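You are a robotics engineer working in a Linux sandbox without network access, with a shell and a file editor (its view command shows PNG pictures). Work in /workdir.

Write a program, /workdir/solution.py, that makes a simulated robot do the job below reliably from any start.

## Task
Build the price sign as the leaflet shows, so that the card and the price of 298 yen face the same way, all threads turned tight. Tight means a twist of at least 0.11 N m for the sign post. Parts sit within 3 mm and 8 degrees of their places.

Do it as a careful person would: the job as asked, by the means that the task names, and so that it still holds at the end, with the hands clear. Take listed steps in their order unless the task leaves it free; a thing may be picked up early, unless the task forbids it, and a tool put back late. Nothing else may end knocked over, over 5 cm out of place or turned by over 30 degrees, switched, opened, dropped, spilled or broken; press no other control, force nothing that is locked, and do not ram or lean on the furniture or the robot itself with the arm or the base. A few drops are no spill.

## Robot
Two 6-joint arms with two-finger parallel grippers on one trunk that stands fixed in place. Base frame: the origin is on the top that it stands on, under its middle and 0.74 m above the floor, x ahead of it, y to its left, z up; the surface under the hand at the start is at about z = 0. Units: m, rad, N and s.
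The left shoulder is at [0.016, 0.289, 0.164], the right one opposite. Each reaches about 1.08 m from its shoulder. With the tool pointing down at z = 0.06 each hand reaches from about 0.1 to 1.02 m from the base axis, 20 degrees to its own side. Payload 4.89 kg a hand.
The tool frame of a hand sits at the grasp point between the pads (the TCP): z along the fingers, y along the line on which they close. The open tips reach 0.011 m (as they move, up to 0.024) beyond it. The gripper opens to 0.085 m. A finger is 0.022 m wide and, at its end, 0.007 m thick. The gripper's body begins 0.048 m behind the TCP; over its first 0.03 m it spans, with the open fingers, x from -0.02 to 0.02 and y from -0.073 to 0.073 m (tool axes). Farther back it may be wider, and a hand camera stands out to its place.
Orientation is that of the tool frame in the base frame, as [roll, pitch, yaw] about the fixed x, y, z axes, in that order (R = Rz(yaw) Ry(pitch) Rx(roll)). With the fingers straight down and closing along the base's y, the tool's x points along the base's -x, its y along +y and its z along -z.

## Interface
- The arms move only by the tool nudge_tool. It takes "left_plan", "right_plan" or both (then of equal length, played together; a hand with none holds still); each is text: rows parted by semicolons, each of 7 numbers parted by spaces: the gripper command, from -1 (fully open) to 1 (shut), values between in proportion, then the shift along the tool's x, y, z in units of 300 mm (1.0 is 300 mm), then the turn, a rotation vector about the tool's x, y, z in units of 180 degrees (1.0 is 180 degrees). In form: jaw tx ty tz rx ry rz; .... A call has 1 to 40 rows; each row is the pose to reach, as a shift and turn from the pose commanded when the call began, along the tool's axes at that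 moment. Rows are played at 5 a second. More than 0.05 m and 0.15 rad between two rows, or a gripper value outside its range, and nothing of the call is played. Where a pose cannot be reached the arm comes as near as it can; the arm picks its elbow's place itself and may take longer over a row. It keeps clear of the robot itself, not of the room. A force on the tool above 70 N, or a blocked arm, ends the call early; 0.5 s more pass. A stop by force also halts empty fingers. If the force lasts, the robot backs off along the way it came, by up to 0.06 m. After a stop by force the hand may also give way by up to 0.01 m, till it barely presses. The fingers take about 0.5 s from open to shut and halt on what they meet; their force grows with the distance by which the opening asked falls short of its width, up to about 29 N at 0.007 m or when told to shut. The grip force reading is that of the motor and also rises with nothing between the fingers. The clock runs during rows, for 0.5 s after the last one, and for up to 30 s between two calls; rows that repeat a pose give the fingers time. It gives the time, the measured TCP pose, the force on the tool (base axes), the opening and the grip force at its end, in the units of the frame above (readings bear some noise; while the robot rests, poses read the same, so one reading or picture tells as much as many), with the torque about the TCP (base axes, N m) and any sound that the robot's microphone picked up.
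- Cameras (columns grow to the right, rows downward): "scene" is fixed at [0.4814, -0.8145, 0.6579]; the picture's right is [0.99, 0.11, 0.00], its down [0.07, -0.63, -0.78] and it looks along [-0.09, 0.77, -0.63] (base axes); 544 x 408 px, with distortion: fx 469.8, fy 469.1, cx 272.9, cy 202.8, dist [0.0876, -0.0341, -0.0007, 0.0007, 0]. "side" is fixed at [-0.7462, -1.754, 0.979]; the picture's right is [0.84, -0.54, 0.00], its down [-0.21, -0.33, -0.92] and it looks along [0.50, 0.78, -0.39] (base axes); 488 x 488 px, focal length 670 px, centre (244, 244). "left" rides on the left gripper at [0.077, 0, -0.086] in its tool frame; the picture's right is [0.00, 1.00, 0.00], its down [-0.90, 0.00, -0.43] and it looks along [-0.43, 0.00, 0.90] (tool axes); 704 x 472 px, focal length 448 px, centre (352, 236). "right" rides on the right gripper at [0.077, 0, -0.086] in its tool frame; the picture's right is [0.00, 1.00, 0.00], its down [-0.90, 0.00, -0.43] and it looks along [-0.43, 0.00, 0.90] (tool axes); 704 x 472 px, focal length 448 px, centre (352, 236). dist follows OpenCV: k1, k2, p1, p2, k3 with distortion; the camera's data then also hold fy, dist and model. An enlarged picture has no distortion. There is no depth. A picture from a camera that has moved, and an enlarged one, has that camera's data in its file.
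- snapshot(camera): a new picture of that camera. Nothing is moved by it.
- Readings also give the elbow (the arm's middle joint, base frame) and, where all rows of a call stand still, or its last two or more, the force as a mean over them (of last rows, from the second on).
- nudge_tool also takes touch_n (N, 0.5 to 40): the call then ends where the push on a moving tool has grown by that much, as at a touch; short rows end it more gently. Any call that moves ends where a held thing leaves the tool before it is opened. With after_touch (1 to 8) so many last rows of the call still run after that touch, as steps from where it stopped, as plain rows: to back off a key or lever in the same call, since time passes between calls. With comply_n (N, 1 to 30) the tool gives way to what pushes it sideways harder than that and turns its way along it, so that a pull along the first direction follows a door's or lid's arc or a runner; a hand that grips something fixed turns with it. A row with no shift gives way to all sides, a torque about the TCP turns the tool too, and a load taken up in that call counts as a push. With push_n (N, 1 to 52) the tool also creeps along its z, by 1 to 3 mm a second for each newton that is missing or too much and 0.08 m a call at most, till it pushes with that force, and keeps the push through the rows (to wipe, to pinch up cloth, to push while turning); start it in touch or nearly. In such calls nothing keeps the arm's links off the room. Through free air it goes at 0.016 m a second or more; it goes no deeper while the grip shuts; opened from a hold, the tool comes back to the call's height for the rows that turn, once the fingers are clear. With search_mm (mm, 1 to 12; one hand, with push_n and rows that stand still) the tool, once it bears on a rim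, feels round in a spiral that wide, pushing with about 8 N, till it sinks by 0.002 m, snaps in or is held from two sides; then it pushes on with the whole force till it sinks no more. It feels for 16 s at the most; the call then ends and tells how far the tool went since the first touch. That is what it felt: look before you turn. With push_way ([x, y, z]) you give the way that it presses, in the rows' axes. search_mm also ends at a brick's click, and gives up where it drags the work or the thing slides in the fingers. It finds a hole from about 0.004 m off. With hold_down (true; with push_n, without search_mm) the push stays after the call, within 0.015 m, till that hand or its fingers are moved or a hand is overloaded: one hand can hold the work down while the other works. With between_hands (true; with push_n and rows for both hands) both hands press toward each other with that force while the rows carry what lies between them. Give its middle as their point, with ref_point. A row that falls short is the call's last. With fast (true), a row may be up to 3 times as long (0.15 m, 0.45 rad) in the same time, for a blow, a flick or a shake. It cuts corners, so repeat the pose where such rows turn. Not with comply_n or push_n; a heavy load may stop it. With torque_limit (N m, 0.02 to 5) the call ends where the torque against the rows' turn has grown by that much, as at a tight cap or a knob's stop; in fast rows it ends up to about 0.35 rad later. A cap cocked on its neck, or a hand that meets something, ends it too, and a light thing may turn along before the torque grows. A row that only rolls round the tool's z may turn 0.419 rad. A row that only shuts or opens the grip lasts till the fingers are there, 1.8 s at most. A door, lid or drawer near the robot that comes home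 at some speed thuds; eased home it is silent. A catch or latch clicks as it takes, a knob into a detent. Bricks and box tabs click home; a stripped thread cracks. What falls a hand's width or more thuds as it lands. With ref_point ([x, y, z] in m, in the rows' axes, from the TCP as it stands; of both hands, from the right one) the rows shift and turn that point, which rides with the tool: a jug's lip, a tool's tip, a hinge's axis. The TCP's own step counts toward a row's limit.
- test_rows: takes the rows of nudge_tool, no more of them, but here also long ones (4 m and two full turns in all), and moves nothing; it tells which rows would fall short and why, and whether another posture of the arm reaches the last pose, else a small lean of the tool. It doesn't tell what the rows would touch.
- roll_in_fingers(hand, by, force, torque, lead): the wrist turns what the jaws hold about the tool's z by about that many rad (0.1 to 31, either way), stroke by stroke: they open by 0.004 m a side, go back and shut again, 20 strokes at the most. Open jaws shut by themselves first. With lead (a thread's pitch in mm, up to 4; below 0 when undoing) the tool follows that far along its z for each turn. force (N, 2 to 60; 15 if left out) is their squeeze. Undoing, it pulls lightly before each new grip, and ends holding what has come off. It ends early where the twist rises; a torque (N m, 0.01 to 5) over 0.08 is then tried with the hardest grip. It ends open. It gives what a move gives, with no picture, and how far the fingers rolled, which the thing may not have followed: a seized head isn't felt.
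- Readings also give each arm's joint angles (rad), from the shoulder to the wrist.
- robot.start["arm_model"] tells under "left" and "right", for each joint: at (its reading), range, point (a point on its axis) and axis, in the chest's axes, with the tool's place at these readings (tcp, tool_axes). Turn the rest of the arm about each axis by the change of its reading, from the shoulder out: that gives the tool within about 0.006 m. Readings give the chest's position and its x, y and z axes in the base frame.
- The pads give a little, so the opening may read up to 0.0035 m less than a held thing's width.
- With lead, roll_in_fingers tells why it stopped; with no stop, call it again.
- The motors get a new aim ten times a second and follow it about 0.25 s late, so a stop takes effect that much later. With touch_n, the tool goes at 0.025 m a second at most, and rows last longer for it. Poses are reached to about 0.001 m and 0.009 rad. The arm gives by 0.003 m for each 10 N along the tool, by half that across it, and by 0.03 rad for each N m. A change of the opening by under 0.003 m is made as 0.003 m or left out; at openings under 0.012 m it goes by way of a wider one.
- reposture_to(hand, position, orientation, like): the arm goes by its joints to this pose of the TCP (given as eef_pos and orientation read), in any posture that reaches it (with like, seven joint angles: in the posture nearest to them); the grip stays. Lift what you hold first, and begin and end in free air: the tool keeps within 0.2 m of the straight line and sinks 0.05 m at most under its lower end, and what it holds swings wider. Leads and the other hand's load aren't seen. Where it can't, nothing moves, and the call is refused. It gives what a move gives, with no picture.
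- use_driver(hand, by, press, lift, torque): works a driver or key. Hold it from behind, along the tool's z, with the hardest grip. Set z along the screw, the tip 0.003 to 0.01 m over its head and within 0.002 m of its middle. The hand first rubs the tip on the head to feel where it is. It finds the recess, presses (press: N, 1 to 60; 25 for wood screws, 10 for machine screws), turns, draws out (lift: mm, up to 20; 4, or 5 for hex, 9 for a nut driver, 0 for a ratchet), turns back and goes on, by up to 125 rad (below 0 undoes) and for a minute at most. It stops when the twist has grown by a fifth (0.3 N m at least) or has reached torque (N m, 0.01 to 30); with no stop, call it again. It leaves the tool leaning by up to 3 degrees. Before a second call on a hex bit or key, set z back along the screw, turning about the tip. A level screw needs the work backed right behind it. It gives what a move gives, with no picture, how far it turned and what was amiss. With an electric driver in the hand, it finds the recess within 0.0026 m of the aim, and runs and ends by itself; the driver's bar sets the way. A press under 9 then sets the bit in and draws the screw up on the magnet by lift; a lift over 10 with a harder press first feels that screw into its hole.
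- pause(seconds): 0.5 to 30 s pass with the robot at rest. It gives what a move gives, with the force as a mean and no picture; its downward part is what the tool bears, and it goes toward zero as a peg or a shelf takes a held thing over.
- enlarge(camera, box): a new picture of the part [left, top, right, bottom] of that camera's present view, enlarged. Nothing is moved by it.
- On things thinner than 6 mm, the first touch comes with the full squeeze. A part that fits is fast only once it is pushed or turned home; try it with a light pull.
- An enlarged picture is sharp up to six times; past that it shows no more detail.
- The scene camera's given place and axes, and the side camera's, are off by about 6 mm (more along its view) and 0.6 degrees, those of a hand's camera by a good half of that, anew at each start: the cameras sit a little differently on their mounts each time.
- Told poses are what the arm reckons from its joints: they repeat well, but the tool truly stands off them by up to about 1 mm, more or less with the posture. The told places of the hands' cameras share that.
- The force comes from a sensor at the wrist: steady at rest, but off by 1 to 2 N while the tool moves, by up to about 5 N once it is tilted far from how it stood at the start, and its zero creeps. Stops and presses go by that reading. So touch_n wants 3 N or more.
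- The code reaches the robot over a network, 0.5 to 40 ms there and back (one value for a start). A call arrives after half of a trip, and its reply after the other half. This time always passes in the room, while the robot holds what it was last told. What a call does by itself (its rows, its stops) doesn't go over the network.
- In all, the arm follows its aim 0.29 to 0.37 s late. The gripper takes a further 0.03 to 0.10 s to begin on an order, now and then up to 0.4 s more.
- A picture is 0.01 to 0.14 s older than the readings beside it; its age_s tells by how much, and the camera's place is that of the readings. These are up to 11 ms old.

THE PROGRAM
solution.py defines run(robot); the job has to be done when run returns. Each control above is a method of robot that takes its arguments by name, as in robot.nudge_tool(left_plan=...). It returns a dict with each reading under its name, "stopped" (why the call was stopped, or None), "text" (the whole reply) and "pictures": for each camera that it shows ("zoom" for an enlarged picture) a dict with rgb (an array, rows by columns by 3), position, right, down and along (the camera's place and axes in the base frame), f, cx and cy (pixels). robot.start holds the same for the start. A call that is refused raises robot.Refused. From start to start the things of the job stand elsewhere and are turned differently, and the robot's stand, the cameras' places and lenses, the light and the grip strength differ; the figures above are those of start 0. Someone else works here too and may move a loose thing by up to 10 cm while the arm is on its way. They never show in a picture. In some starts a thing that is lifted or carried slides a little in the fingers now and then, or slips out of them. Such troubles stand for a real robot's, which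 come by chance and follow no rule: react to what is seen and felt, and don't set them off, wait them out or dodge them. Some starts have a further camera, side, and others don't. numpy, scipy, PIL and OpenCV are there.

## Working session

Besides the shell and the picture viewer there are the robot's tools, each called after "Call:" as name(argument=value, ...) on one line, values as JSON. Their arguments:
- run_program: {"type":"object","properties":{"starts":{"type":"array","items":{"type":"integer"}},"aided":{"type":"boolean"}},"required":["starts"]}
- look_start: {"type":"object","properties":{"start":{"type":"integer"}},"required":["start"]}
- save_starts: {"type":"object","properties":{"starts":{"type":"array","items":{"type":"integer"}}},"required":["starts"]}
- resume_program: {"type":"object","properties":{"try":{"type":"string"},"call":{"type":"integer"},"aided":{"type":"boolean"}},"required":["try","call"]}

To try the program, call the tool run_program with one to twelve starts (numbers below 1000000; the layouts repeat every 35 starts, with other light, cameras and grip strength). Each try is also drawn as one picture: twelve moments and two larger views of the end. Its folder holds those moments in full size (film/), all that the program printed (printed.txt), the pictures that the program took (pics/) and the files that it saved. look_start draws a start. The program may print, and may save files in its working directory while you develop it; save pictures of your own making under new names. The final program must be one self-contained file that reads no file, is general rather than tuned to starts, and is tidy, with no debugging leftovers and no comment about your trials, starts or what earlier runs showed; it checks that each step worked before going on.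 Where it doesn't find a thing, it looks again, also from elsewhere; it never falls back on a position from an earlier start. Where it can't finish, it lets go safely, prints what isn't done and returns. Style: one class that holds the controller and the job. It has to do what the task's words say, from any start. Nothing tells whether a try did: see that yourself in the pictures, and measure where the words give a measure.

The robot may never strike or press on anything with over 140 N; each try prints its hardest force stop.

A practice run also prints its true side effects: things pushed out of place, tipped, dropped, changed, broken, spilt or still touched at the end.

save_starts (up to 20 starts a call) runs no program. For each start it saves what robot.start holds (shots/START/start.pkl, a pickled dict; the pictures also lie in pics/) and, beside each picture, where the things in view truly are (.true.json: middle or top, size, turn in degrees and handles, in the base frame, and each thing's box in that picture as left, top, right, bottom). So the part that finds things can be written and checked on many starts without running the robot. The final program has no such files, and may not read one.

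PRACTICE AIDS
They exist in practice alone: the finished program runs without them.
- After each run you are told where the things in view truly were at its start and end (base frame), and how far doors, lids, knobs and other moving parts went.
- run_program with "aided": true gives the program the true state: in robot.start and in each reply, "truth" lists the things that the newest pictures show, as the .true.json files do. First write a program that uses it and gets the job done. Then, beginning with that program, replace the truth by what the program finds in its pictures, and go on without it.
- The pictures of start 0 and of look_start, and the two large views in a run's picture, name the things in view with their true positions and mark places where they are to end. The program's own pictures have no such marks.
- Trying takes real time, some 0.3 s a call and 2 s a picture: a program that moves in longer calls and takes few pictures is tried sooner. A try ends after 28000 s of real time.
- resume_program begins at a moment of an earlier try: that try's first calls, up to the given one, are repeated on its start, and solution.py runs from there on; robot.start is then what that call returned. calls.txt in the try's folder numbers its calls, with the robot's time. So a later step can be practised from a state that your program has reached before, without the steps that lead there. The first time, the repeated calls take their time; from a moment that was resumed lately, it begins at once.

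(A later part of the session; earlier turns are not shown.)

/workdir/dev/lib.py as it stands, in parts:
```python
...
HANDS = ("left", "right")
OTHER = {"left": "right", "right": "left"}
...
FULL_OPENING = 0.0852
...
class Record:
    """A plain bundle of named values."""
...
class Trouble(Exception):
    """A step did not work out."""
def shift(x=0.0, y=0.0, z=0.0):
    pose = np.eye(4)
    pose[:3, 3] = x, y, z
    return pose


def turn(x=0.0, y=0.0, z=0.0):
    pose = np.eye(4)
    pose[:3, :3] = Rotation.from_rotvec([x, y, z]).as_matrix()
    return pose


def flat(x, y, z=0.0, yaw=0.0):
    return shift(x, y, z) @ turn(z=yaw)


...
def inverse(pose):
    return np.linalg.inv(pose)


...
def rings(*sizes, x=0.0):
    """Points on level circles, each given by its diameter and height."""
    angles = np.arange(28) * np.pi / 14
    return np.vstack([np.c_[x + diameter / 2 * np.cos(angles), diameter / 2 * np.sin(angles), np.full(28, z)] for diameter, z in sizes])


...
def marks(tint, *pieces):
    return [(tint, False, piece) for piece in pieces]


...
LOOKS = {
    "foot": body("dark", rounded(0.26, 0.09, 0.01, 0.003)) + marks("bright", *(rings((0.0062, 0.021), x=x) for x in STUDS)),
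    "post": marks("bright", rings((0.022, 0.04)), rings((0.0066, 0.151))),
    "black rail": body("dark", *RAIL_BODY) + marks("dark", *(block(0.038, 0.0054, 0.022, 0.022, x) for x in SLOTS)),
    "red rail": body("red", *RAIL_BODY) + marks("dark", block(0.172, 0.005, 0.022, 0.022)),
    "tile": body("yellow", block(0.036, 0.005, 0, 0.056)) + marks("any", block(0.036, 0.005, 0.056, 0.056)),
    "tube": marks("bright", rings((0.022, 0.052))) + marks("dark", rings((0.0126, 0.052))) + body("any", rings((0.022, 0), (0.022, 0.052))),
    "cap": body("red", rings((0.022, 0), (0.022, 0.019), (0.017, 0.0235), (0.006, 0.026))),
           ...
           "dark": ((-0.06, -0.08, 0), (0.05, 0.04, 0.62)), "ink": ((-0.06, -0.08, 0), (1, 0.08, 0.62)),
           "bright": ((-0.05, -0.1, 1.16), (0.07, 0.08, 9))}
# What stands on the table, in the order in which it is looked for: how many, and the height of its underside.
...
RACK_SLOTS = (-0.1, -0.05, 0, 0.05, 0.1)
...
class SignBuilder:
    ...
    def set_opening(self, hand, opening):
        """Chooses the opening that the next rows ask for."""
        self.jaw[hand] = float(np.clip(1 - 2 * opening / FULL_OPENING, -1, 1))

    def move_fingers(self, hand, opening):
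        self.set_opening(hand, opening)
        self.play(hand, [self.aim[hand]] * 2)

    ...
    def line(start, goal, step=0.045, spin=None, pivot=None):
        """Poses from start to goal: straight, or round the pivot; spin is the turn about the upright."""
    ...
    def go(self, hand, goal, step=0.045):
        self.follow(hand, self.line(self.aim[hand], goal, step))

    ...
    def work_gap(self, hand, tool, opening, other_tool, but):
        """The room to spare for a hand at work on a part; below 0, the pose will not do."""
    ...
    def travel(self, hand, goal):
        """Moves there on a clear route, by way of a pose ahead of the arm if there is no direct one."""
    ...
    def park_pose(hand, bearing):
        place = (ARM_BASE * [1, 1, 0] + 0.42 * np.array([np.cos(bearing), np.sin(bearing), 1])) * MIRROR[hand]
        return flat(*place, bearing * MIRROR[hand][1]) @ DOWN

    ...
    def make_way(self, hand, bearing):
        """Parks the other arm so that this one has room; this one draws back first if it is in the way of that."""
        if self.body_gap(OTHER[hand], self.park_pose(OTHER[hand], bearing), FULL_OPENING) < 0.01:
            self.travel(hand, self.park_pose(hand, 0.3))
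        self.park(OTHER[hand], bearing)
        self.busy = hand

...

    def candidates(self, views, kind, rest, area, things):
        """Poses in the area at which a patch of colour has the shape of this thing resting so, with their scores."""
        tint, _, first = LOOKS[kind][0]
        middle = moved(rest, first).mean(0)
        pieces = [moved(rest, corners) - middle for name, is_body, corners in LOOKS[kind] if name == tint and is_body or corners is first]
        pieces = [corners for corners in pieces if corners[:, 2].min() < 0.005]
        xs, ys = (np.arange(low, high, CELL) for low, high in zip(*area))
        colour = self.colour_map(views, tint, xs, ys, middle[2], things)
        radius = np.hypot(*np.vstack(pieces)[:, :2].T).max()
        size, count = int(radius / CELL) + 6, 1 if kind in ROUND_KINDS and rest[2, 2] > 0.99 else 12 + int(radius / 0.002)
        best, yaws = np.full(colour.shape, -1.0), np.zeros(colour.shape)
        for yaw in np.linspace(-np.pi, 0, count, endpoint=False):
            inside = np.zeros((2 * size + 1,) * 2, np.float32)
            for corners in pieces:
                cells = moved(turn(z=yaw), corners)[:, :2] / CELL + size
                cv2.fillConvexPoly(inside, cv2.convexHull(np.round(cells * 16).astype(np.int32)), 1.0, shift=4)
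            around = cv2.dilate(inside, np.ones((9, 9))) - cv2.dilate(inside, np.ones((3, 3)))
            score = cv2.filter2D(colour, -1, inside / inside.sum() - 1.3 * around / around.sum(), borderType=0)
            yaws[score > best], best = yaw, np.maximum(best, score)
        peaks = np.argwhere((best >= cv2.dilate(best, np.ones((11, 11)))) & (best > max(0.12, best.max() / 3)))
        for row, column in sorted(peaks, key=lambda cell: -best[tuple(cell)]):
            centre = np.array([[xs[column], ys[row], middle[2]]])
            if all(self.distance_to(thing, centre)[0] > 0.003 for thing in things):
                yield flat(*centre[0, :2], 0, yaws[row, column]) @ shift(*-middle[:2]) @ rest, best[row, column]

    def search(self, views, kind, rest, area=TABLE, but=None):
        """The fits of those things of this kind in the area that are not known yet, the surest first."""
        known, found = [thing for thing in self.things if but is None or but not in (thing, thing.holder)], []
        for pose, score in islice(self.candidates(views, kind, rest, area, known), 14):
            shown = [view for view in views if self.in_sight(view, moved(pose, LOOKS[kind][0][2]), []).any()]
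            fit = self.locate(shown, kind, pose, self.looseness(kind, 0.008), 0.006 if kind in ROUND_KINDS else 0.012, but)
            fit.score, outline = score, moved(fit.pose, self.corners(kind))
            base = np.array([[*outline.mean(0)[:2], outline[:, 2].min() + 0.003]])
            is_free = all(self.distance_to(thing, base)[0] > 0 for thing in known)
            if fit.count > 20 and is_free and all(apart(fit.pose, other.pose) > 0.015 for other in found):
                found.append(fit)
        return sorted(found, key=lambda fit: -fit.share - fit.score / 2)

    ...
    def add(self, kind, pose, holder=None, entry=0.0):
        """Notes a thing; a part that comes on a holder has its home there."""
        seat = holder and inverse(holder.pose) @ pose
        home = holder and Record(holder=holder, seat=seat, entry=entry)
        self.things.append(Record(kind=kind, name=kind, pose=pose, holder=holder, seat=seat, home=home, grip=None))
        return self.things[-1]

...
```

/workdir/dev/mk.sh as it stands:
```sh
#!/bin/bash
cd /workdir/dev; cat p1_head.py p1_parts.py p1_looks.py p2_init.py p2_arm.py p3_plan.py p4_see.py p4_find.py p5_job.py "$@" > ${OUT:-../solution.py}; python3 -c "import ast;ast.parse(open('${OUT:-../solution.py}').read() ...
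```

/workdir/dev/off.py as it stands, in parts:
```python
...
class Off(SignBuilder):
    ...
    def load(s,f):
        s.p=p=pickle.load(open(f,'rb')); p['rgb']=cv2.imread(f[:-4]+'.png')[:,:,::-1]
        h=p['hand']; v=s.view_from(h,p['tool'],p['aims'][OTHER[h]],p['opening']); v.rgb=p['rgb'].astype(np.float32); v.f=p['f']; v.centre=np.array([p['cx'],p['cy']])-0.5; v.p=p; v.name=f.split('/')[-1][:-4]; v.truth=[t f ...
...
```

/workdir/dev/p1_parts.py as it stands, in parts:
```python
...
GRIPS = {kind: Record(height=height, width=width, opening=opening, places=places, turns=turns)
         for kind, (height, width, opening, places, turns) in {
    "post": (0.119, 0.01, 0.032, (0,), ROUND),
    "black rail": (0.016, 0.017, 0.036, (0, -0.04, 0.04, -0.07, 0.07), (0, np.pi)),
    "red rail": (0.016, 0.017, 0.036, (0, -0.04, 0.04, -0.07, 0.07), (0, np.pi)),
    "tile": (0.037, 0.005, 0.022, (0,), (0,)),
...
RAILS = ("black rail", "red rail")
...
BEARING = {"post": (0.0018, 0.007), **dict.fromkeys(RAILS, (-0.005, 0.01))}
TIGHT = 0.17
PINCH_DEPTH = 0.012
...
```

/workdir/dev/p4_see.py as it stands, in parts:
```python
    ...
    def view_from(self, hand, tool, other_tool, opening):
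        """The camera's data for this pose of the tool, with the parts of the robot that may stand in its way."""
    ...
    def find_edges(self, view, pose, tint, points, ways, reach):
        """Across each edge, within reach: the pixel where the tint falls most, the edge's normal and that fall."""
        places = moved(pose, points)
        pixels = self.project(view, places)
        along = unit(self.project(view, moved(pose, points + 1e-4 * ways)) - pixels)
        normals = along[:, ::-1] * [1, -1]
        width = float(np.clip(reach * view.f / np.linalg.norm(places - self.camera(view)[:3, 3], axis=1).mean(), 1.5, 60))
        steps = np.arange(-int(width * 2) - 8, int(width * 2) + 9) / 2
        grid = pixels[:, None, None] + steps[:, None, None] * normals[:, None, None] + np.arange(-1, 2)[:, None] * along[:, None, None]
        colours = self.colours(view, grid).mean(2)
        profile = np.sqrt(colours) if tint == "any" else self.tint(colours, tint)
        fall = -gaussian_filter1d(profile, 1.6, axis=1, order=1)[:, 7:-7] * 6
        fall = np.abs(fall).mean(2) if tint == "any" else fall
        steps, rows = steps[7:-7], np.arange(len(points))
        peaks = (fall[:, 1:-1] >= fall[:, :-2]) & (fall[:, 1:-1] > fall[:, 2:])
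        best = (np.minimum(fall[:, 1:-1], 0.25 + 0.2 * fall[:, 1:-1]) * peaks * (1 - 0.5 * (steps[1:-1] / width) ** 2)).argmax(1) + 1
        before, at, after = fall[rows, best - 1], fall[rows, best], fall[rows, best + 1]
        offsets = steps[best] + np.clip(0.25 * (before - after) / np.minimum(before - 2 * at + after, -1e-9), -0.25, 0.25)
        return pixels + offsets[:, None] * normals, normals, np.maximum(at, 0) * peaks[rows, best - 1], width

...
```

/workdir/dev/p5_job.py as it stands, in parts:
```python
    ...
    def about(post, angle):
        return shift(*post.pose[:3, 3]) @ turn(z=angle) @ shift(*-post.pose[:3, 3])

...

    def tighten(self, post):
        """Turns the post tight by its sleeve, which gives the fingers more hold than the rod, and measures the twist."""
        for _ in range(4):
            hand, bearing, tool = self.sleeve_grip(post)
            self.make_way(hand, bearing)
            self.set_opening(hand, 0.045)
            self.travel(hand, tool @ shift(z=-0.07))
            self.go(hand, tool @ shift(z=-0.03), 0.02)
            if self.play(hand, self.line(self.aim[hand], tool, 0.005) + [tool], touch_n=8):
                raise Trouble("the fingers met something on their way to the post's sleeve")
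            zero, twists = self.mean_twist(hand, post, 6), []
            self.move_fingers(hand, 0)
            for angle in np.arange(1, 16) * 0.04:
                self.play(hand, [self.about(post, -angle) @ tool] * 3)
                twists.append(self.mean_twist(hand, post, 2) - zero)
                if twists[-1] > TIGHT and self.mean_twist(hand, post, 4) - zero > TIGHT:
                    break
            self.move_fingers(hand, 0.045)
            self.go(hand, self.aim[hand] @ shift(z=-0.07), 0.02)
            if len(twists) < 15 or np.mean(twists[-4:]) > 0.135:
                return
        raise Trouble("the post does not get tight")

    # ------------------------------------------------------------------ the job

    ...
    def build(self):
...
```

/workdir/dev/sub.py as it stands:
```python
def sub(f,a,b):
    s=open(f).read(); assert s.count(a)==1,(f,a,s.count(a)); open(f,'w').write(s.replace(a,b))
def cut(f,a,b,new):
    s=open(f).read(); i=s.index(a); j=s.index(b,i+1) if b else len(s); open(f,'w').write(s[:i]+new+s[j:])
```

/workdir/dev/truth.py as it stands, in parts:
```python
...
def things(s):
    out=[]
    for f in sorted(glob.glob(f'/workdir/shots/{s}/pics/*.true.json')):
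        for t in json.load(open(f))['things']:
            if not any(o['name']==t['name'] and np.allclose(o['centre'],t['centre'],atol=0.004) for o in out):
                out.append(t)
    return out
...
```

View /workdir/dev/m1.png

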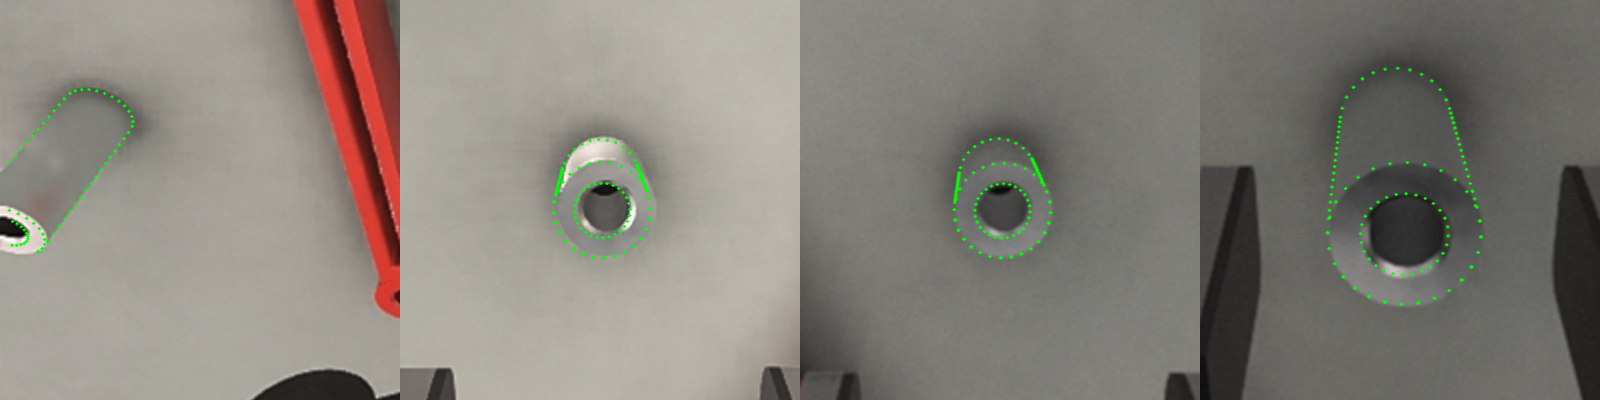

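```bash
cd /workdir/dev; python3 - <<'E'
from sub import *
sub('p1_looks.py','marks("bright", rings((0.022, 0.052)))','marks("shiny", rings((0.022, 0.052)))')
sub('p1_looks.py','''"bright": ((-0.05, -0.1, 1.16), (0.07, 0.08, 9))}''','''**dict.fromkeys(("bright", "shiny"), ((-0.05, -0.1, 1.16), (0.07, 0.08, 9)))}''')
f='p4_see.py'
sub(f,'''        profile = np.sqrt(colours) if tint == "any" else self.tint(colours, tint)
''','''        either_way = tint in ("any", "shiny")
        profile = np.sqrt(colours) if either_way else self.tint(colours, tint)
''')
sub(f,'''np.abs(fall).mean(2) if tint == "any" else fall''','''np.abs(fall).mean(2) if either_way else fall''')
f='p4_find.py'
sub(f,'''    def candidates(self, views, kind, rest, area, things):
        """Poses in the area at which a patch of colour has the shape of this thing resting so, with their scores."""
        tint, _, first = LOOKS[kind][0]
''','''    def candidates(self, views, kind, cue, rest, area, things):
        """Poses in the area at which a patch of colour has the shape of this piece of the thing, with their scores."""
        tint, _, first = cue
''')
sub(f,'''        for pose, score in islice(self.candidates(views, kind, rest, area, known), 14):
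''','''        cues = LOOKS[kind][:2 if kind == "tube" else 1]
        for pose, score in chain(*(islice(self.candidates(views, kind, cue, rest, area, known), 14) for cue in cues)):
''')
f='p5_job.py'
cut(f,'    def tighten(','    # ------------------------------------------------------------------ the job','''    def tighten(self, post):
        """Turns the post by its sleeve, which gives the fingers more hold than the rod, to the firm end of its thread."""
        for stroke in range(4):
            hand, bearing, tool = self.sleeve_grip(post)
            self.make_way(hand, bearing)
            self.set_opening(hand, 0.045)
            self.travel(hand, tool @ shift(z=-0.07))
            self.go(hand, tool @ shift(z=-0.03), 0.02)
            if self.play(hand, self.line(self.aim[hand], tool, 0.005) + [tool], touch_n=8):
                raise Trouble("the fingers met something on their way to the post's sleeve")
            zero, twists = self.mean_twist(hand, post, 6), [0.0]
            self.move_fingers(hand, 0)
            for angle in np.linspace(0.033, 0.6, 18):
                self.play(hand, [self.about(post, -angle) @ tool] * 3)
                twists.append(self.mean_twist(hand, post, 2) - zero)
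                if min(twists[-2:]) > FIRM:
                    break
            self.move_fingers(hand, 0.045)
            self.go(hand, self.aim[hand] @ shift(z=-0.07), 0.02)
            if min(twists[-2:]) > FIRM or stroke and np.mean(twists[-6:]) > TIGHT:
                return
        raise Trouble("the post does not get tight")

''')
sub('p1_parts.py','TIGHT = 0.17','''# Twists on a post: with a margin over what counts as tight, and at the firm end of its thread.
TIGHT, FIRM = 0.135, 0.24''')
E
OUT=lib.py ./mk.sh x_log.py
cat > dry.py <<'E'
"""Kinematic dry run of the planner on the saved layouts."""
import sys,time,pickle,os; sys.path[:0]=['/workdir/dev']
from lib import *
import lib
from truth import things
FOOT=pickle.load(open('/workdir/dev/foot.pkl','rb'))
class Dry(SignBuilder):
    def __init__(s,st):
        s.st=st; s.reading=pickle.load(open(f'/workdir/shots/{st}/start.pkl','rb'))
        s.aim={h:SignBuilder.tool(s,h) for h in HANDS}; s.tool=lambda h:s.aim[h]
        super().__init__(Record(start=s.reading)); s.t=0; s.notes=[]; lib.print=lambda m:s.notes.append('!'+m[:-15]); s.swing=0
    def opening(s,h): return GRIPS[s.held[h].kind].width if s.held[h] else (1-s.jaw[h])/2*FULL_OPENING
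    def play(s,h,poses,**o):
        s.t+=len(poses)*0.2+0.6; s.aim[h]=poses[-1]
        if s.held[h]: s.held[h].pose=s.aim[h]@s.held[h].grip
    def lower(s,h,goal,f): s.play(h,[shift(z=0.004*(s.held[h].kind=='post' and goal[2,3]==0.01))@goal@inverse(s.held[h].grip)]); return 0
    def picture(s,h,window=None): return s.view_from(h,s.aim[h],s.aim[OTHER[h]],0.085)
    def look_at_part(s,*a): return True
    confirm=check_seat=run_down=seek=look_at_part
    def on_card(s,view,goal,*a): return goal
    def look_at_load(s,v,h):
        p=s.held[h]
        if s.swing and p.kind in RAILS and not hasattr(p,'swung'): P=shift(z=0.016); p.grip=p.grip@P@turn(y=s.swing)@inverse(P); p.swung=1; p.pose=s.aim[h]@p.grip
        return p.kind not in (*RAILS,'card')
    def locate_with_load(s,*a): return Record(share=0)
    def find_load(s,*a): s.sided=True; return Record(share=0)
    def second_look(s,h,*a):
        s.sided=False; super().second_look(h,*a)
        if not s.sided: s.notes.append('noside '+s.held[h].name)
    def mean_twist(s,*a): s.tw=getattr(s,'tw',0)+0.3; return s.tw
    def sleeve_grip(s,post):
        h,b,tool=super().sleeve_grip(post); g=min(s.work_gap(h,s.about(post,-a)@tool,0.045,s.park_pose(OTHER[h],b),post) for a in (0,0.3,0.6))
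        if g<0.003: s.notes.append('sleeve %.3f'%g)
        return h,b,tool
    def survey(s):
        for h in HANDS: s.aim[h]=s.park_pose(h,-0.9)
        L=[t for t in map(true_thing,things(s.st)) if t]; T={t.name:t for t in L}
        s.sign=s.add('foot',FOOT.get(s.st,flat(0.33,0.03,0,-np.pi/2))); s.headroom=0.12
        rack=s.add('tile rack',T['tile 8'].pose@shift(z=-0.006)); cr=s.add('card rack',T['card'].pose@shift(z=-0.006))
        posts=[t for t in L if t.kind=='post']; d=posts[1].pose[:2,3]-posts[0].pose[:2,3]
        pb=s.add('peg block',flat(*(posts[0].pose[:2,3]+d/2),0,np.arctan2(d[1],d[0])))
        for t in L:
            if t.kind in ('post','tube','cap','flag','leaflet',*RAILS): s.add(t.kind,t.pose,pb if t.kind=='post' else None,0.014)
        for x,m in zip(RACK_SLOTS,["yen","5","8","2","9"]): s.add('tile',rack.pose@shift(x,0,0.006),rack,0.014).name='tile '+m
        s.add('card',cr.pose@shift(z=0.006),cr,0.014)
    def choose_grasp(s,part,goal):
        w=super().choose_grasp(part,goal); tl=np.degrees(np.arccos(-w.grip[2,2].clip(-1,1)))
        if not w.direct or w.gap<0.001: s.notes.append('%s:%s%.0f%s%s'%(part.name,w.hand[0],tl,'' if w.direct else ' ASIDE',' gap %.3f'%w.gap if w.gap<0.001 else ''))
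        return w
if __name__=='__main__':
  for st in map(int,sys.argv[2:]):
    d=Dry(st); t0=time.time(); d.swing=float(sys.argv[1])
    try: d.build(); r='ok'
    except Trouble as e: r='FAIL '+str(e)
    n=[x for i,x in enumerate(d.notes) if x not in d.notes[:i]]
    print(st,r,'cpu %.0f'%(time.time()-t0),'; '.join(n),flush=True)
E
python3 -c "
import pickle; F=pickle.load(open('foot.pkl','rb')); print(len(F), sorted({tuple(v[:2,3].round(2).tolist()) for v in F.values()}))"
(timeout 560 python3 dry.py 0 $(seq 0 2 34) > a.txt 2>&1 &  timeout 560 python3 dry.py 0 $(seq 1 2 34) > b.txt 2>&1; wait); sort -n a.txt b.txt
```

```text
3 [(0.31, -0.04), (0.31, 0.11), (0.36, 0.11)]
0 ok cpu 14 
1 ok cpu 14 tile 2:l54 ASIDE; tile 9:l36 ASIDE; tile 8:l24 ASIDE gap -0.012
2 ok cpu 18 
3 ok cpu 18 tile yen:l45 ASIDE
4 ok cpu 15 tile 8:l36 ASIDE
5 ok cpu 17 black rail:l54 ASIDE
6 ok cpu 26 black rail:l24 ASIDE; cap:l0 gap -0.013
7 ok cpu 17 sleeve 0.001
8 ok cpu 20 
9 ok cpu 22 red rail:l0 ASIDE
10 ok cpu 17 sleeve 0.002; tile 2:l36 ASIDE; tile 9:l0 gap 0.000
11 ok cpu 21 tile yen:l36 ASIDE
12 ok cpu 23 black rail:r0 ASIDE
13 ok cpu 20 
14 ok cpu 20 tile yen:l12 ASIDE
15 ok cpu 21 
16 ok cpu 21 sleeve -0.002; tile 2:r24 gap -0.012; tile 9:r0 gap -0.014
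17 ok cpu 28 cap:l12 gap -0.009
18 ok cpu 18 
19 ok cpu 22 red rail:l0 gap -0.009
20 ok cpu 20 
21 ok cpu 20 flag:r36 gap -0.015
22 ok cpu 19 tile yen:l36 ASIDE
23 ok cpu 27 tile 9:l0 gap 0.001; cap:l0 gap -0.011
24 ok cpu 18 red rail:r54 ASIDE
25 ok cpu 20 sleeve -0.010; tile 9:r0 gap -0.016
26 ok cpu 22 
27 ok cpu 18 
28 ok cpu 19 
29 ok cpu 19 
30 FAIL the black rail could not be mounted cpu 85 black rail:r24 ASIDE; !the right arm finds no way there
31 ok cpu 19 
32 ok cpu 20 
33 ok cpu 20 tile yen:l63 ASIDE
34 ok cpu 27 cap:l0 gap -0.017
```

```bash
cd /workdir/dev; ls; wc -l p*.py x_*.py; cat mk.sh; cat p1_head.py p1_parts.py
```

```text
a.txt
b.txt
ba.pkl
ba.py
base0.py
chk_rows.py
dry.py
exp1.py
exp2.py
exp3.py
exp_base.py
fing.py
foot.pkl
kin.py
leaf.png
lg.sh
lib.py
m1.png
m2.png
mk.sh
mont.py
off.py
p1_head.py
p1_looks.py
p1_parts.py
p2_arm.py
p2_init.py
p3_plan.py
p4_find.py
p4_see.py
p5_job.py
r0.pk
r1.pk
scenes0.png
scenes1.png
scenes2.png
sub.py
t0.py
t1.py
t10.py
t11.py
t11s.py
t12.py
t13.py
t14.py
t14s.py
t2.py
t3.py
t4.py
t5.py
t6.py
t7.py
t8.py
t9.py
truth.py
x_carry.py
x_exp.py
x_log.py
x_rail.py
x_truth.py
  102 p1_head.py
   82 p1_looks.py
   54 p1_parts.py
  170 p2_arm.py
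   12 p2_init.py
  191 p3_plan.py
  240 p4_find.py
  220 p4_see.py
  354 p5_job.py
   43 x_carry.py
   15 x_exp.py
  107 x_log.py
   11 x_rail.py
  101 x_truth.py
 1702 total
#!/bin/bash
cd /workdir/dev; cat p1_head.py p1_parts.py p1_looks.py p2_init.py p2_arm.py p3_plan.py p4_see.py p4_find.py p5_job.py "$@" > ${OUT:-../solution.py}; python3 -c "import ast;ast.parse(open('${OUT:-../solution.py}').read())"
"""Builds the price sign of the leaflet with two arms and their hand cameras.

Poses are 4 x 4 matrices. A part's frame has its origin in the middle of its underside, z up, x along its
length (the way its print is read) and its printed face toward -y. The sign's frame is that of its foot.
"""
from itertools import chain, islice, product

import cv2
import numpy as np
from scipy.ndimage import gaussian_filter1d, map_coordinates
from scipy.spatial.transform import Rotation

HANDS = ("left", "right")
OTHER = {"left": "right", "right": "left"}
MIRROR = {"left": np.array([1.0, -1.0, 1.0]), "right": np.ones(3)}
UP = np.array([0.0, 0.0, 1.0])
DOWN = np.diag([-1.0, 1.0, -1.0, 1.0])
FULL_OPENING = 0.0852
FINGER_BEADS = 14

# The right arm; the left one is its mirror image.
ARM_BASE = np.array([0.06, -0.42, 0.164])
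UPPER_ARM, FOREARM, WRIST_LINK, WRIST_OFFSET, HAND_LENGTH = 0.425, 0.392, 0.1, 0.134, 0.242


class Record:
    """A plain bundle of named values."""

    def __init__(self, **values):
        vars(self).update(values)


class Trouble(Exception):
    """A step did not work out."""


def shift(x=0.0, y=0.0, z=0.0):
    pose = np.eye(4)
    pose[:3, 3] = x, y, z
    return pose


def turn(x=0.0, y=0.0, z=0.0):
    pose = np.eye(4)
    pose[:3, :3] = Rotation.from_rotvec([x, y, z]).as_matrix()
    return pose


def flat(x, y, z=0.0, yaw=0.0):
    return shift(x, y, z) @ turn(z=yaw)


def moved(pose, points):
    return np.asarray(points) @ pose[:3, :3].T + pose[:3, 3]


def inverse(pose):
    return np.linalg.inv(pose)


def rotation_vector(pose):
    return Rotation.from_matrix(pose[:3, :3]).as_rotvec()


def heading(pose):
    return np.arctan2(pose[1, 0], pose[0, 0])


def wrapped(angle, period=2 * np.pi):
    return (angle + period / 2) % period - period / 2


def apart(a, b):
    """Level distance between the origins of two poses."""
    return np.hypot(*(a[:2, 3] - b[:2, 3]))


def unit(v):
    return v / np.maximum(np.linalg.norm(v, axis=-1, keepdims=True), 1e-12)


def beads(a, b, radius, count):
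    """Spheres (x, y, z, radius) on the line from a to b."""
    centres = np.linspace(a, b, count)
    return np.c_[centres, np.full(count, radius)]


def box(length, width, bottom, top, x=0.0, y=0.0):
    """A solid: its middle, its half sizes and whether it is round."""
    return x, y, (bottom + top) / 2, length / 2, width / 2, (top - bottom) / 2, 0


def drum(diameter, bottom, top, x=0.0):
    return x, 0, (bottom + top) / 2, diameter / 2, diameter / 2, (top - bottom) / 2, 1


CAMERA_TILT = 0.4447
CAMERA = shift(0.077, 0, -0.086) @ turn(y=-CAMERA_TILT) @ turn(z=np.pi / 2)
FOCAL_LENGTH, PICTURE_SIZE = 448.0, np.array([704, 472])
TRUNK = np.vstack([beads([0, 0, 0.01], [0, 0, 0.04], 0.047, 2), beads([-0.1, 0, 0.09], [0.04, 0, 0.09], 0.035, 5),
                   beads([0.02, 0, 0.1], [-0.22, 0, 0.8], 0.028, 22)])

STUDS = (-0.105, 0.105)
RAIL = [box(0.21, 0.017, 0, 0.022), *(drum(0.025, 0, 0.022, x) for x in STUDS)]
SHAPES = {kind: np.array(solids) for kind, solids in {
    "foot": [box(0.26, 0.09, 0, 0.01), *(drum(0.008, 0.01, 0.021, x) for x in STUDS)],
    "post": [drum(0.022, 0, 0.04), drum(0.01, 0.04, 0.151)],
    "black rail": RAIL,
    "red rail": RAIL,
    "tile": [box(0.036, 0.005, 0, 0.056)],
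    "tube": [drum(0.022, 0, 0.052)],
    "cap": [drum(0.022, 0, 0.026)],
    "card": [box(0.17, 0.004, 0, 0.09)],
    "flag": [box(0.04, 0.018, 0, 0.016), box(0.058, 0.004, 0.016, 0.065)],
    "peg block": [box(0.15, 0.06, 0, 0.012)],
    "tile rack": [box(0.26, 0.044, 0, 0.02)],
    "card rack": [box(0.2, 0.06, 0, 0.02)],
    "leaflet": [box(0.42, 0.19 - y, 0, 0.023 + y * 1.45, y=0.095 + y / 2) for y in np.arange(12) * 0.0152],
}.items()}

# How a part is taken: the height of the pinch, its width there, the opening for it, the places along it (the best
# first), and the turns after which it looks the same.
ROUND = np.arange(12) * np.pi / 6
ROUND_KINDS = ("post", "tube", "cap")
GRIPS = {kind: Record(height=height, width=width, opening=opening, places=places, turns=turns)
         for kind, (height, width, opening, places, turns) in {
    "post": (0.119, 0.01, 0.032, (0,), ROUND),
    "black rail": (0.016, 0.017, 0.036, (0, -0.04, 0.04, -0.07, 0.07), (0, np.pi)),
    "red rail": (0.016, 0.017, 0.036, (0, -0.04, 0.04, -0.07, 0.07), (0, np.pi)),
    "tile": (0.037, 0.005, 0.022, (0,), (0,)),
    "tube": (0.033, 0.022, 0.042, (0,), ROUND),
    "cap": (0.0155, 0.022, 0.042, (0,), ROUND),
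    "card": (0.062, 0.004, 0.026, (0,), (0,)),
    "flag": (0.037, 0.004, 0.026, (0, -0.012, 0.012), (0, np.pi)),
}.items()}
SLOTS = (-0.063, -0.021, 0.021, 0.063)
# The leaflet's steps: the part, its seat along and above the foot, and how far it slides in.
STEPS = [*(("post", x, 0.01, 0.011) for x in STUDS),
         ("black rail", 0, 0.05, 0.111),
         *((f"tile {mark}", x, 0.056, 0.016) for mark, x in zip(("2", "9", "8", "yen"), SLOTS)),
         *(("tube", x, 0.072, 0.089) for x in STUDS),
         ("red rail", 0, 0.124, 0.037),
         *(("cap", x, 0.146, 0.015) for x in STUDS),
         ("card", 0, 0.13, 0.016),
         ("flag", 0, 0.208, 0.012)]
RAILS = ("black rail", "red rail")
LEANING = ("tile", "card")
# How far over its seat a part may bear and count as put in; a post first meets its thread.
BEARING = {"post": (0.0018, 0.007), **dict.fromkeys(RAILS, (-0.005, 0.01))}
# Twists on a post: with a margin over what counts as tight, and at the firm end of its thread.
TIGHT, FIRM = 0.135, 0.24
PINCH_DEPTH = 0.012
TILTS = np.radians([0, 12, -12, 24, -24, 36, -36, 45, -45, 54, -54, 63, -63])
PARKS = (-0.9, -1.5)
```

```bash
cd /workdir/dev; cat p1_looks.py p2_init.py p2_arm.py
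```

```text
# What the cameras see of each thing: convex pieces, each with the tint that sets it off and whether it belongs to
# the thing's outline or is a mark on its surface.
def block(length, width, bottom, top, x=0.0):
    return np.unique(list(product((x - length / 2, x + length / 2), (-width / 2, width / 2), (bottom, top))), axis=0)


def rounded(length, width, height, radius):
    """A block with all its edges rounded."""
    insets = radius * (1 - np.cos(np.radians([0, 45, 90])))
    return np.vstack([block(length - 2 * a, width - 2 * a, b, height - b) for a, b in zip(insets, insets[::-1])])


def rings(*sizes, x=0.0):
    """Points on level circles, each given by its diameter and height."""
    angles = np.arange(28) * np.pi / 14
    return np.vstack([np.c_[x + diameter / 2 * np.cos(angles), diameter / 2 * np.sin(angles), np.full(28, z)] for diameter, z in sizes])


def sheet(left, right, front, back):
    """A patch on the leaflet's slope."""
    return np.array([(x, y, 0.002 + 1.428 * y) for x in (left, right) for y in (front, back)])


def body(tint, *pieces):
    return [(tint, True, piece) for piece in pieces]


def marks(tint, *pieces):
    return [(tint, False, piece) for piece in pieces]


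RAIL_BODY = [block(0.21, 0.017, 0, 0.022), *(rings((0.025, 0), (0.025, 0.022), x=x) for x in STUDS)]
STAR = [np.array([(0.03 * np.cos(angle), y, 0.0416 + 0.024 * np.sin(angle)) for angle in ROUND[first::3] + np.pi / 12
                  for y in (-0.002, 0.002)]) for first in range(3)]
LOOKS = {
    "foot": body("dark", rounded(0.26, 0.09, 0.01, 0.003)) + marks("bright", *(rings((0.0062, 0.021), x=x) for x in STUDS)),
    "post": marks("bright", rings((0.022, 0.04)), rings((0.0066, 0.151))),
    "black rail": body("dark", *RAIL_BODY) + marks("dark", *(block(0.038, 0.0054, 0.022, 0.022, x) for x in SLOTS)),
    "red rail": body("red", *RAIL_BODY) + marks("dark", block(0.172, 0.005, 0.022, 0.022)),
    "tile": body("yellow", block(0.036, 0.005, 0, 0.056)) + marks("any", block(0.036, 0.005, 0.056, 0.056)),
    "tube": marks("shiny", rings((0.022, 0.052))) + marks("dark", rings((0.0126, 0.052))) + body("any", rings((0.022, 0), (0.022, 0.052))),
    "cap": body("red", rings((0.022, 0), (0.022, 0.019), (0.017, 0.0235), (0.006, 0.026))),
    "card": marks("bright", block(0.17, 0.004, 0.09, 0.09)) + body("any", block(0.17, 0.004, 0, 0.09)),
    "flag": body("orange", block(0.04, 0.0184, 0, 0.016), *STAR),
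    "peg block": body("wood", rounded(0.15, 0.06, 0.012, 0.0015)),
    "tile rack": body("wood", block(0.26, 0.044, 0, 0.02)),
    "card rack": body("wood", block(0.2, 0.06, 0, 0.02)),
    "leaflet": marks("ink", sheet(0.059, 0.193, 0.012, 0.036)) + marks("bright", sheet(-0.21, 0.21, 0, 0.184)),
}
BODY = {kind: pieces[0][0] for kind, pieces in LOOKS.items() if pieces[0][1]}
FAINT = 0.03
# The least and the most redness, yellowness and brightness (the table's is 1) of each tint.
COLOURS = {"red": ((0.27, -0.1, 0.2), (1, 0.13, 1.1)), "orange": ((0.22, 0.14, 0.2), (1, 0.6, 1.1)),
           "yellow": ((-0.05, 0.26, 0.4), (0.15, 1, 2)), "wood": ((0.045, 0.075, 0.55), (0.16, 0.25, 1.5)),
           "dark": ((-0.06, -0.08, 0), (0.05, 0.04, 0.62)), "ink": ((-0.06, -0.08, 0), (1, 0.08, 0.62)),
           **dict.fromkeys(("bright", "shiny"), ((-0.05, -0.1, 1.16), (0.07, 0.08, 9)))}
# What stands on the table, in the order in which it is looked for: how many, and the height of its underside.
STOCK = {"foot": (1, 0), "tile rack": (1, 0), "card rack": (1, 0), "peg block": (1, 0), "red rail": (1, 0),
         "black rail": (1, 0), "leaflet": (1, 0), "post": (2, 0.012), "flag": (1, 0), "cap": (2, 0), "tube": (2, 0)}
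TABLE = (-0.05, -0.7), (0.72, 0.68)
CELL = 0.002
# Where the right hand's camera first looks down from (x, y, yaw), and the parts of its picture that show the fingers.
SURVEY = (0.24, -0.02, 0.4), (0.42, -0.05, 0), (0.4, -0.4, 0), (0.27, -0.34, 0)
FINGER_WINDOWS = (0, 295, 264, 472), (440, 295, 704, 472)
SURE = 0.55
RACK_SLOTS = (-0.1, -0.05, 0, 0.05, 0.1)
RESTS = {}
# Points on the printed part of a face, in rows from the top.
PRINTS = {kind: np.stack(np.meshgrid(np.linspace(-half, half, 25), -front, np.linspace(top, bottom, 33), indexing="ij"), -1)[:, 0].swapaxes(0, 1)
          for kind, (half, front, top, bottom) in {"tile": (0.016, 0.0026, 0.054, 0.017), "card": (0.08, 0.0035, 0.085, 0.025)}.items()}

# A finger as boxes (length, distance from the pad's face, width, back and front end behind the tip) ...
FINGER = [(0.0235, -0.0004, 0.008, 0.04, -0.0008), (0.022, 0.002, 0.02, 0.08, 0.01), (0.042, 0.002, 0.07, 0.1, 0.039)]
# ... and the edges that the camera sees of it when it is fully open (mm).
FINGER_EDGES = [("dark", (10.16, 43.8, 9.05), (10.16, 48.1, 9.05)),
                ("dark", (-6, 42.6, 11.25), (6, 42.6, 11.25)),
                ("dark", (-10.97, 42.633, -22.75), (-10.97, 42.606, 5.25)),
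                ("dark", (10.97, 49.175, 6.25), (10.97, 49.18, 0.25)),
                ("bright", (10.97, 49.184, -3.75), (10.97, 49.204, -23.75)),
                ("bright", (10.97, 48.64, -26.14), (10.97, 45.14, -26.14))]


class SignBuilder:
    def __init__(self, robot):
        self.robot, self.reading = robot, robot.start
        self.aim = {hand: self.tool(hand) for hand in HANDS}
        self.jaw = dict.fromkeys(HANDS, -1.0)
        self.held = dict.fromkeys(HANDS)
        self.busy = "right"
        self.things, self.sign = [], None
        self.headroom = 0.29
        self.mounts = dict.fromkeys(HANDS, CAMERA)
        self.greys = dict.fromkeys(HANDS, np.full(3, 140.0))

    # ------------------------------------------------------------------ the robot's body

    @staticmethod
    def arm_shape(hand, tool):
        """The arm with its tool at this pose: spheres for its links and the wrist's roll; None if out of reach."""
        mirror = MIRROR[hand]
        along, across = tool[:3, 2] * mirror, tool[:3, 0] * mirror
        wrist = tool[:3, 3] * mirror - HAND_LENGTH * along
        span = np.hypot(*(wrist - ARM_BASE)[:2])
        if span < WRIST_OFFSET + 0.03:
            return None
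        pan = np.arctan2(*(wrist - ARM_BASE)[1::-1]) - np.arcsin(WRIST_OFFSET / span)
        out, side = np.array([np.cos(pan), np.sin(pan), 0]), np.array([-np.sin(pan), np.cos(pan), 0])
        link = unit(np.cross(along, side))
        knuckle = wrist - WRIST_LINK * link
        u, v = (knuckle - ARM_BASE) @ out, (knuckle - ARM_BASE)[2]
        cosine = (u * u + v * v - UPPER_ARM ** 2 - FOREARM ** 2) / (2 * UPPER_ARM * FOREARM)
        if not -0.95 < cosine < 0.97 or abs(along @ side) > 0.9:
            return None
        bend = np.arccos(cosine)
        lift = np.arctan2(u, v) - np.arctan2(FOREARM * np.sin(bend), UPPER_ARM + FOREARM * cosine)
        if lift < -1.55 or abs(pan) > 2.8:
            return None
        elbow = ARM_BASE + UPPER_ARM * (np.sin(lift) * out + np.cos(lift) * UP)
        near = np.vstack([beads(ARM_BASE * [1, 1, 0.1], ARM_BASE * [1, 1, 0.2], 0.08, 1),
                          beads(ARM_BASE * [1, 1, 0.45], ARM_BASE * [1, 1, 1.12], 0.06, 4),
                          beads(ARM_BASE + 0.04 * side, ARM_BASE + 0.158 * side, 0.06, 5),
                          beads(ARM_BASE + 0.138 * side, elbow + 0.138 * side, 0.052, 12)])
        middle = np.vstack([beads(elbow + 0.02 * side, elbow + 0.147 * side, 0.056, 4),
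                            beads(elbow + 0.007 * side, knuckle - 0.127 * side, 0.04, 11)])
        far = np.vstack([beads(knuckle - 0.147 * side, knuckle, 0.042, 5),
                         beads(knuckle - 0.02 * link, wrist, 0.042, 4),
                         beads(wrist - 0.02 * along, wrist + 0.1 * along, 0.042, 4)])
        for spheres in (near, middle, far):
            spheres[:, :3] *= mirror
        roll = np.arctan2(np.cross(-link, across) @ along, -link @ across)
        return Record(near=near, middle=middle, far=far, roll=roll, pan=pan)

    @staticmethod
    def tip_reach(opening):
        """How far the finger tips stand out beyond the TCP; they swing on links."""
        sine = 0.635 - (FULL_OPENING - opening) / 2 / 0.05715
        return 0.011 + 0.05715 * (np.sqrt(1 - sine ** 2) - 0.7725)

    def hand_shape(self, tool, opening):
        """Spheres for the fingers, the gripper's body and the camera."""
        half, tip = opening / 2, self.tip_reach(opening)
        pads = [(x, half + 0.0035, tip - depth, 0.005) for x in (-0.006, 0, 0.006) for depth in (0.005, 0.014)]
        pads += [(0, half + 0.006, tip - 0.026, 0.011)]
        links = [(0, half + 0.012, tip - 0.046, 0.015), (0, half * 0.75 + 0.025, tip - 0.062, 0.016),
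                 (0, half * 0.3 + 0.04, -0.08, 0.02)]
        spheres = np.array([(x, side * y, z, r) for x, y, z, r in pads + links for side in (-1, 1)]
                           + [(0, 0, -0.068, 0.022), (0, 0, -0.095, 0.03), (0, 0, -0.13, 0.04),
                              (0.082, 0, -0.1, 0.019), (0.055, 0, -0.113, 0.014), (-0.043, 0, -0.103, 0.024)])
        spheres[:, :3] = moved(tool, spheres[:, :3])
        return spheres

    @staticmethod
    def gap_between(a, b):
        distances = np.linalg.norm(a[:, None, :3] - b[None, :, :3], axis=2)
        return (distances - a[:, None, 3] - b[None, :, 3]).min()

    def body_gap(self, hand, tool, opening, other_tool=None):
        """The room to spare between this arm and itself, the trunk and the other arm."""
        arm = self.arm_shape(hand, tool)
        if arm is None or abs(arm.roll) > 2.95:
            return -1.0
        gripper = self.hand_shape(tool, opening)
        moving = np.vstack([arm.near[9:], arm.middle, arm.far, gripper])
        gaps = [self.gap_between(np.vstack([arm.far, gripper]), arm.near) - 0.033,
                self.gap_between(gripper[-3:], arm.middle) - 0.01,
                self.gap_between(moving, TRUNK) - 0.01]
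        other_tool = self.aim[OTHER[hand]] if other_tool is None else other_tool
        other = self.arm_shape(OTHER[hand], other_tool)
        if other is not None:
            spheres = [other.near, other.middle, other.far, self.hand_shape(other_tool, FULL_OPENING)]
            gaps.append(self.gap_between(moving, np.vstack(spheres)) - 0.05)
        return min(gaps)

    # ------------------------------------------------------------------ moving

    def tool(self, hand):
        """The measured pose of the tool."""
        pose = shift(*self.reading[hand + "_eef_pos"])
        pose[:3, :3] = Rotation.from_euler("xyz", self.reading[hand + "_orientation"]).as_matrix()
        return pose

    def opening(self, hand):
        return self.reading[hand + "_grip_width"]

    def force(self, hand):
        return np.array(self.reading[hand + "_ft_force"])

    def keep_reading(self, hand, reply):
        """Takes a reply over and keeps the commanded pose within one step of the controller from the measured one."""
        self.reading = reply
        tool, aim = self.tool(hand), self.aim[hand]
        slack = 0.0 if reply["stopped"] else 1.0
        offset = np.clip(aim[:3, 3] - tool[:3, 3], -0.0008 * slack, 0.0008 * slack)
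        twist = np.clip(rotation_vector(inverse(tool) @ aim), -0.006 * slack, 0.006 * slack)
        self.aim[hand] = shift(*offset) @ tool @ turn(*twist)
        if self.held[hand]:
            self.held[hand].pose = tool @ self.held[hand].grip

    def play(self, hand, poses, **options):
        """Moves the tool through the poses, a row each, and tells why it stopped, if it did."""
        for first in range(0, len(poses), 40):
            chunk, back = poses[first:first + 40], inverse(self.aim[hand])
            rows = [[self.jaw[hand], *(back @ pose)[:3, 3] / 0.3, *rotation_vector(back @ pose) / np.pi] for pose in chunk]
            plan = "; ".join(" ".join(f"{value:.6f}" for value in row) for row in rows)
            reply = self.robot.nudge_tool(**{hand + "_plan": plan}, **options)
            self.aim[hand] = chunk[-1]
            if first + 40 >= len(poses) or reply["stopped"]:
                self.keep_reading(hand, reply)
                return reply["stopped"]

    def set_opening(self, hand, opening):
        """Chooses the opening that the next rows ask for."""
        self.jaw[hand] = float(np.clip(1 - 2 * opening / FULL_OPENING, -1, 1))

    def move_fingers(self, hand, opening):
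        self.set_opening(hand, opening)
        self.play(hand, [self.aim[hand]] * 2)

    @staticmethod
    def line(start, goal, step=0.045, spin=None, pivot=None):
        """Poses from start to goal: straight, or round the pivot; spin is the turn about the upright."""
        if spin is None:
            spin = rotation_vector(goal @ inverse(start))[2]
        rest = rotation_vector(inverse(start) @ turn(z=-spin) @ goal)
        a, b = start[:3, 3], goal[:3, 3]
        length = np.linalg.norm(b - a)
        if pivot is not None:
            from_pivot, to_pivot = complex(*(a - pivot)[:2]), complex(*(b - pivot)[:2])
            sweep = np.log(to_pivot / from_pivot)
            length = np.hypot(abs(sweep) * max(abs(from_pivot), abs(to_pivot)), b[2] - a[2])
        count = int(np.ceil(max(length / step, (abs(spin) + np.linalg.norm(rest)) / 0.135, 1)))
        shares = np.arange(1, count + 1) / count
        if count > 1:
            shares = np.r_[0.4 / count, shares[:-1], 1 - 0.4 / count, 1]
        poses = []
        for share in shares:
            pose = turn(z=spin * share) @ start @ turn(*rest * share)
            pose[:3, 3] = a + (b - a) * share
            if pivot is not None:
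                point = from_pivot * np.exp(sweep * share)
                pose[:2, 3] = pivot[:2] + [point.real, point.imag]
            poses.append(pose)
        return poses

    @staticmethod
    def at_height(pose, height):
        return shift(z=height - pose[2, 3]) @ pose

    def follow(self, hand, poses):
        """Moves through free air and settles at the last pose."""
        goal = poses[-1]
        for _ in range(3):
            stopped = self.play(hand, poses + [goal])
            miss = np.linalg.norm((self.tool(hand) - goal)[:3, 3])
            if stopped or miss > 0.03:
                break
            if miss < 0.002:
                return
            poses = self.line(self.aim[hand], goal)
        raise Trouble(f"the {hand} arm did not get there ({stopped or 'out of reach'})")

    def go(self, hand, goal, step=0.045):
        self.follow(hand, self.line(self.aim[hand], goal, step))
```

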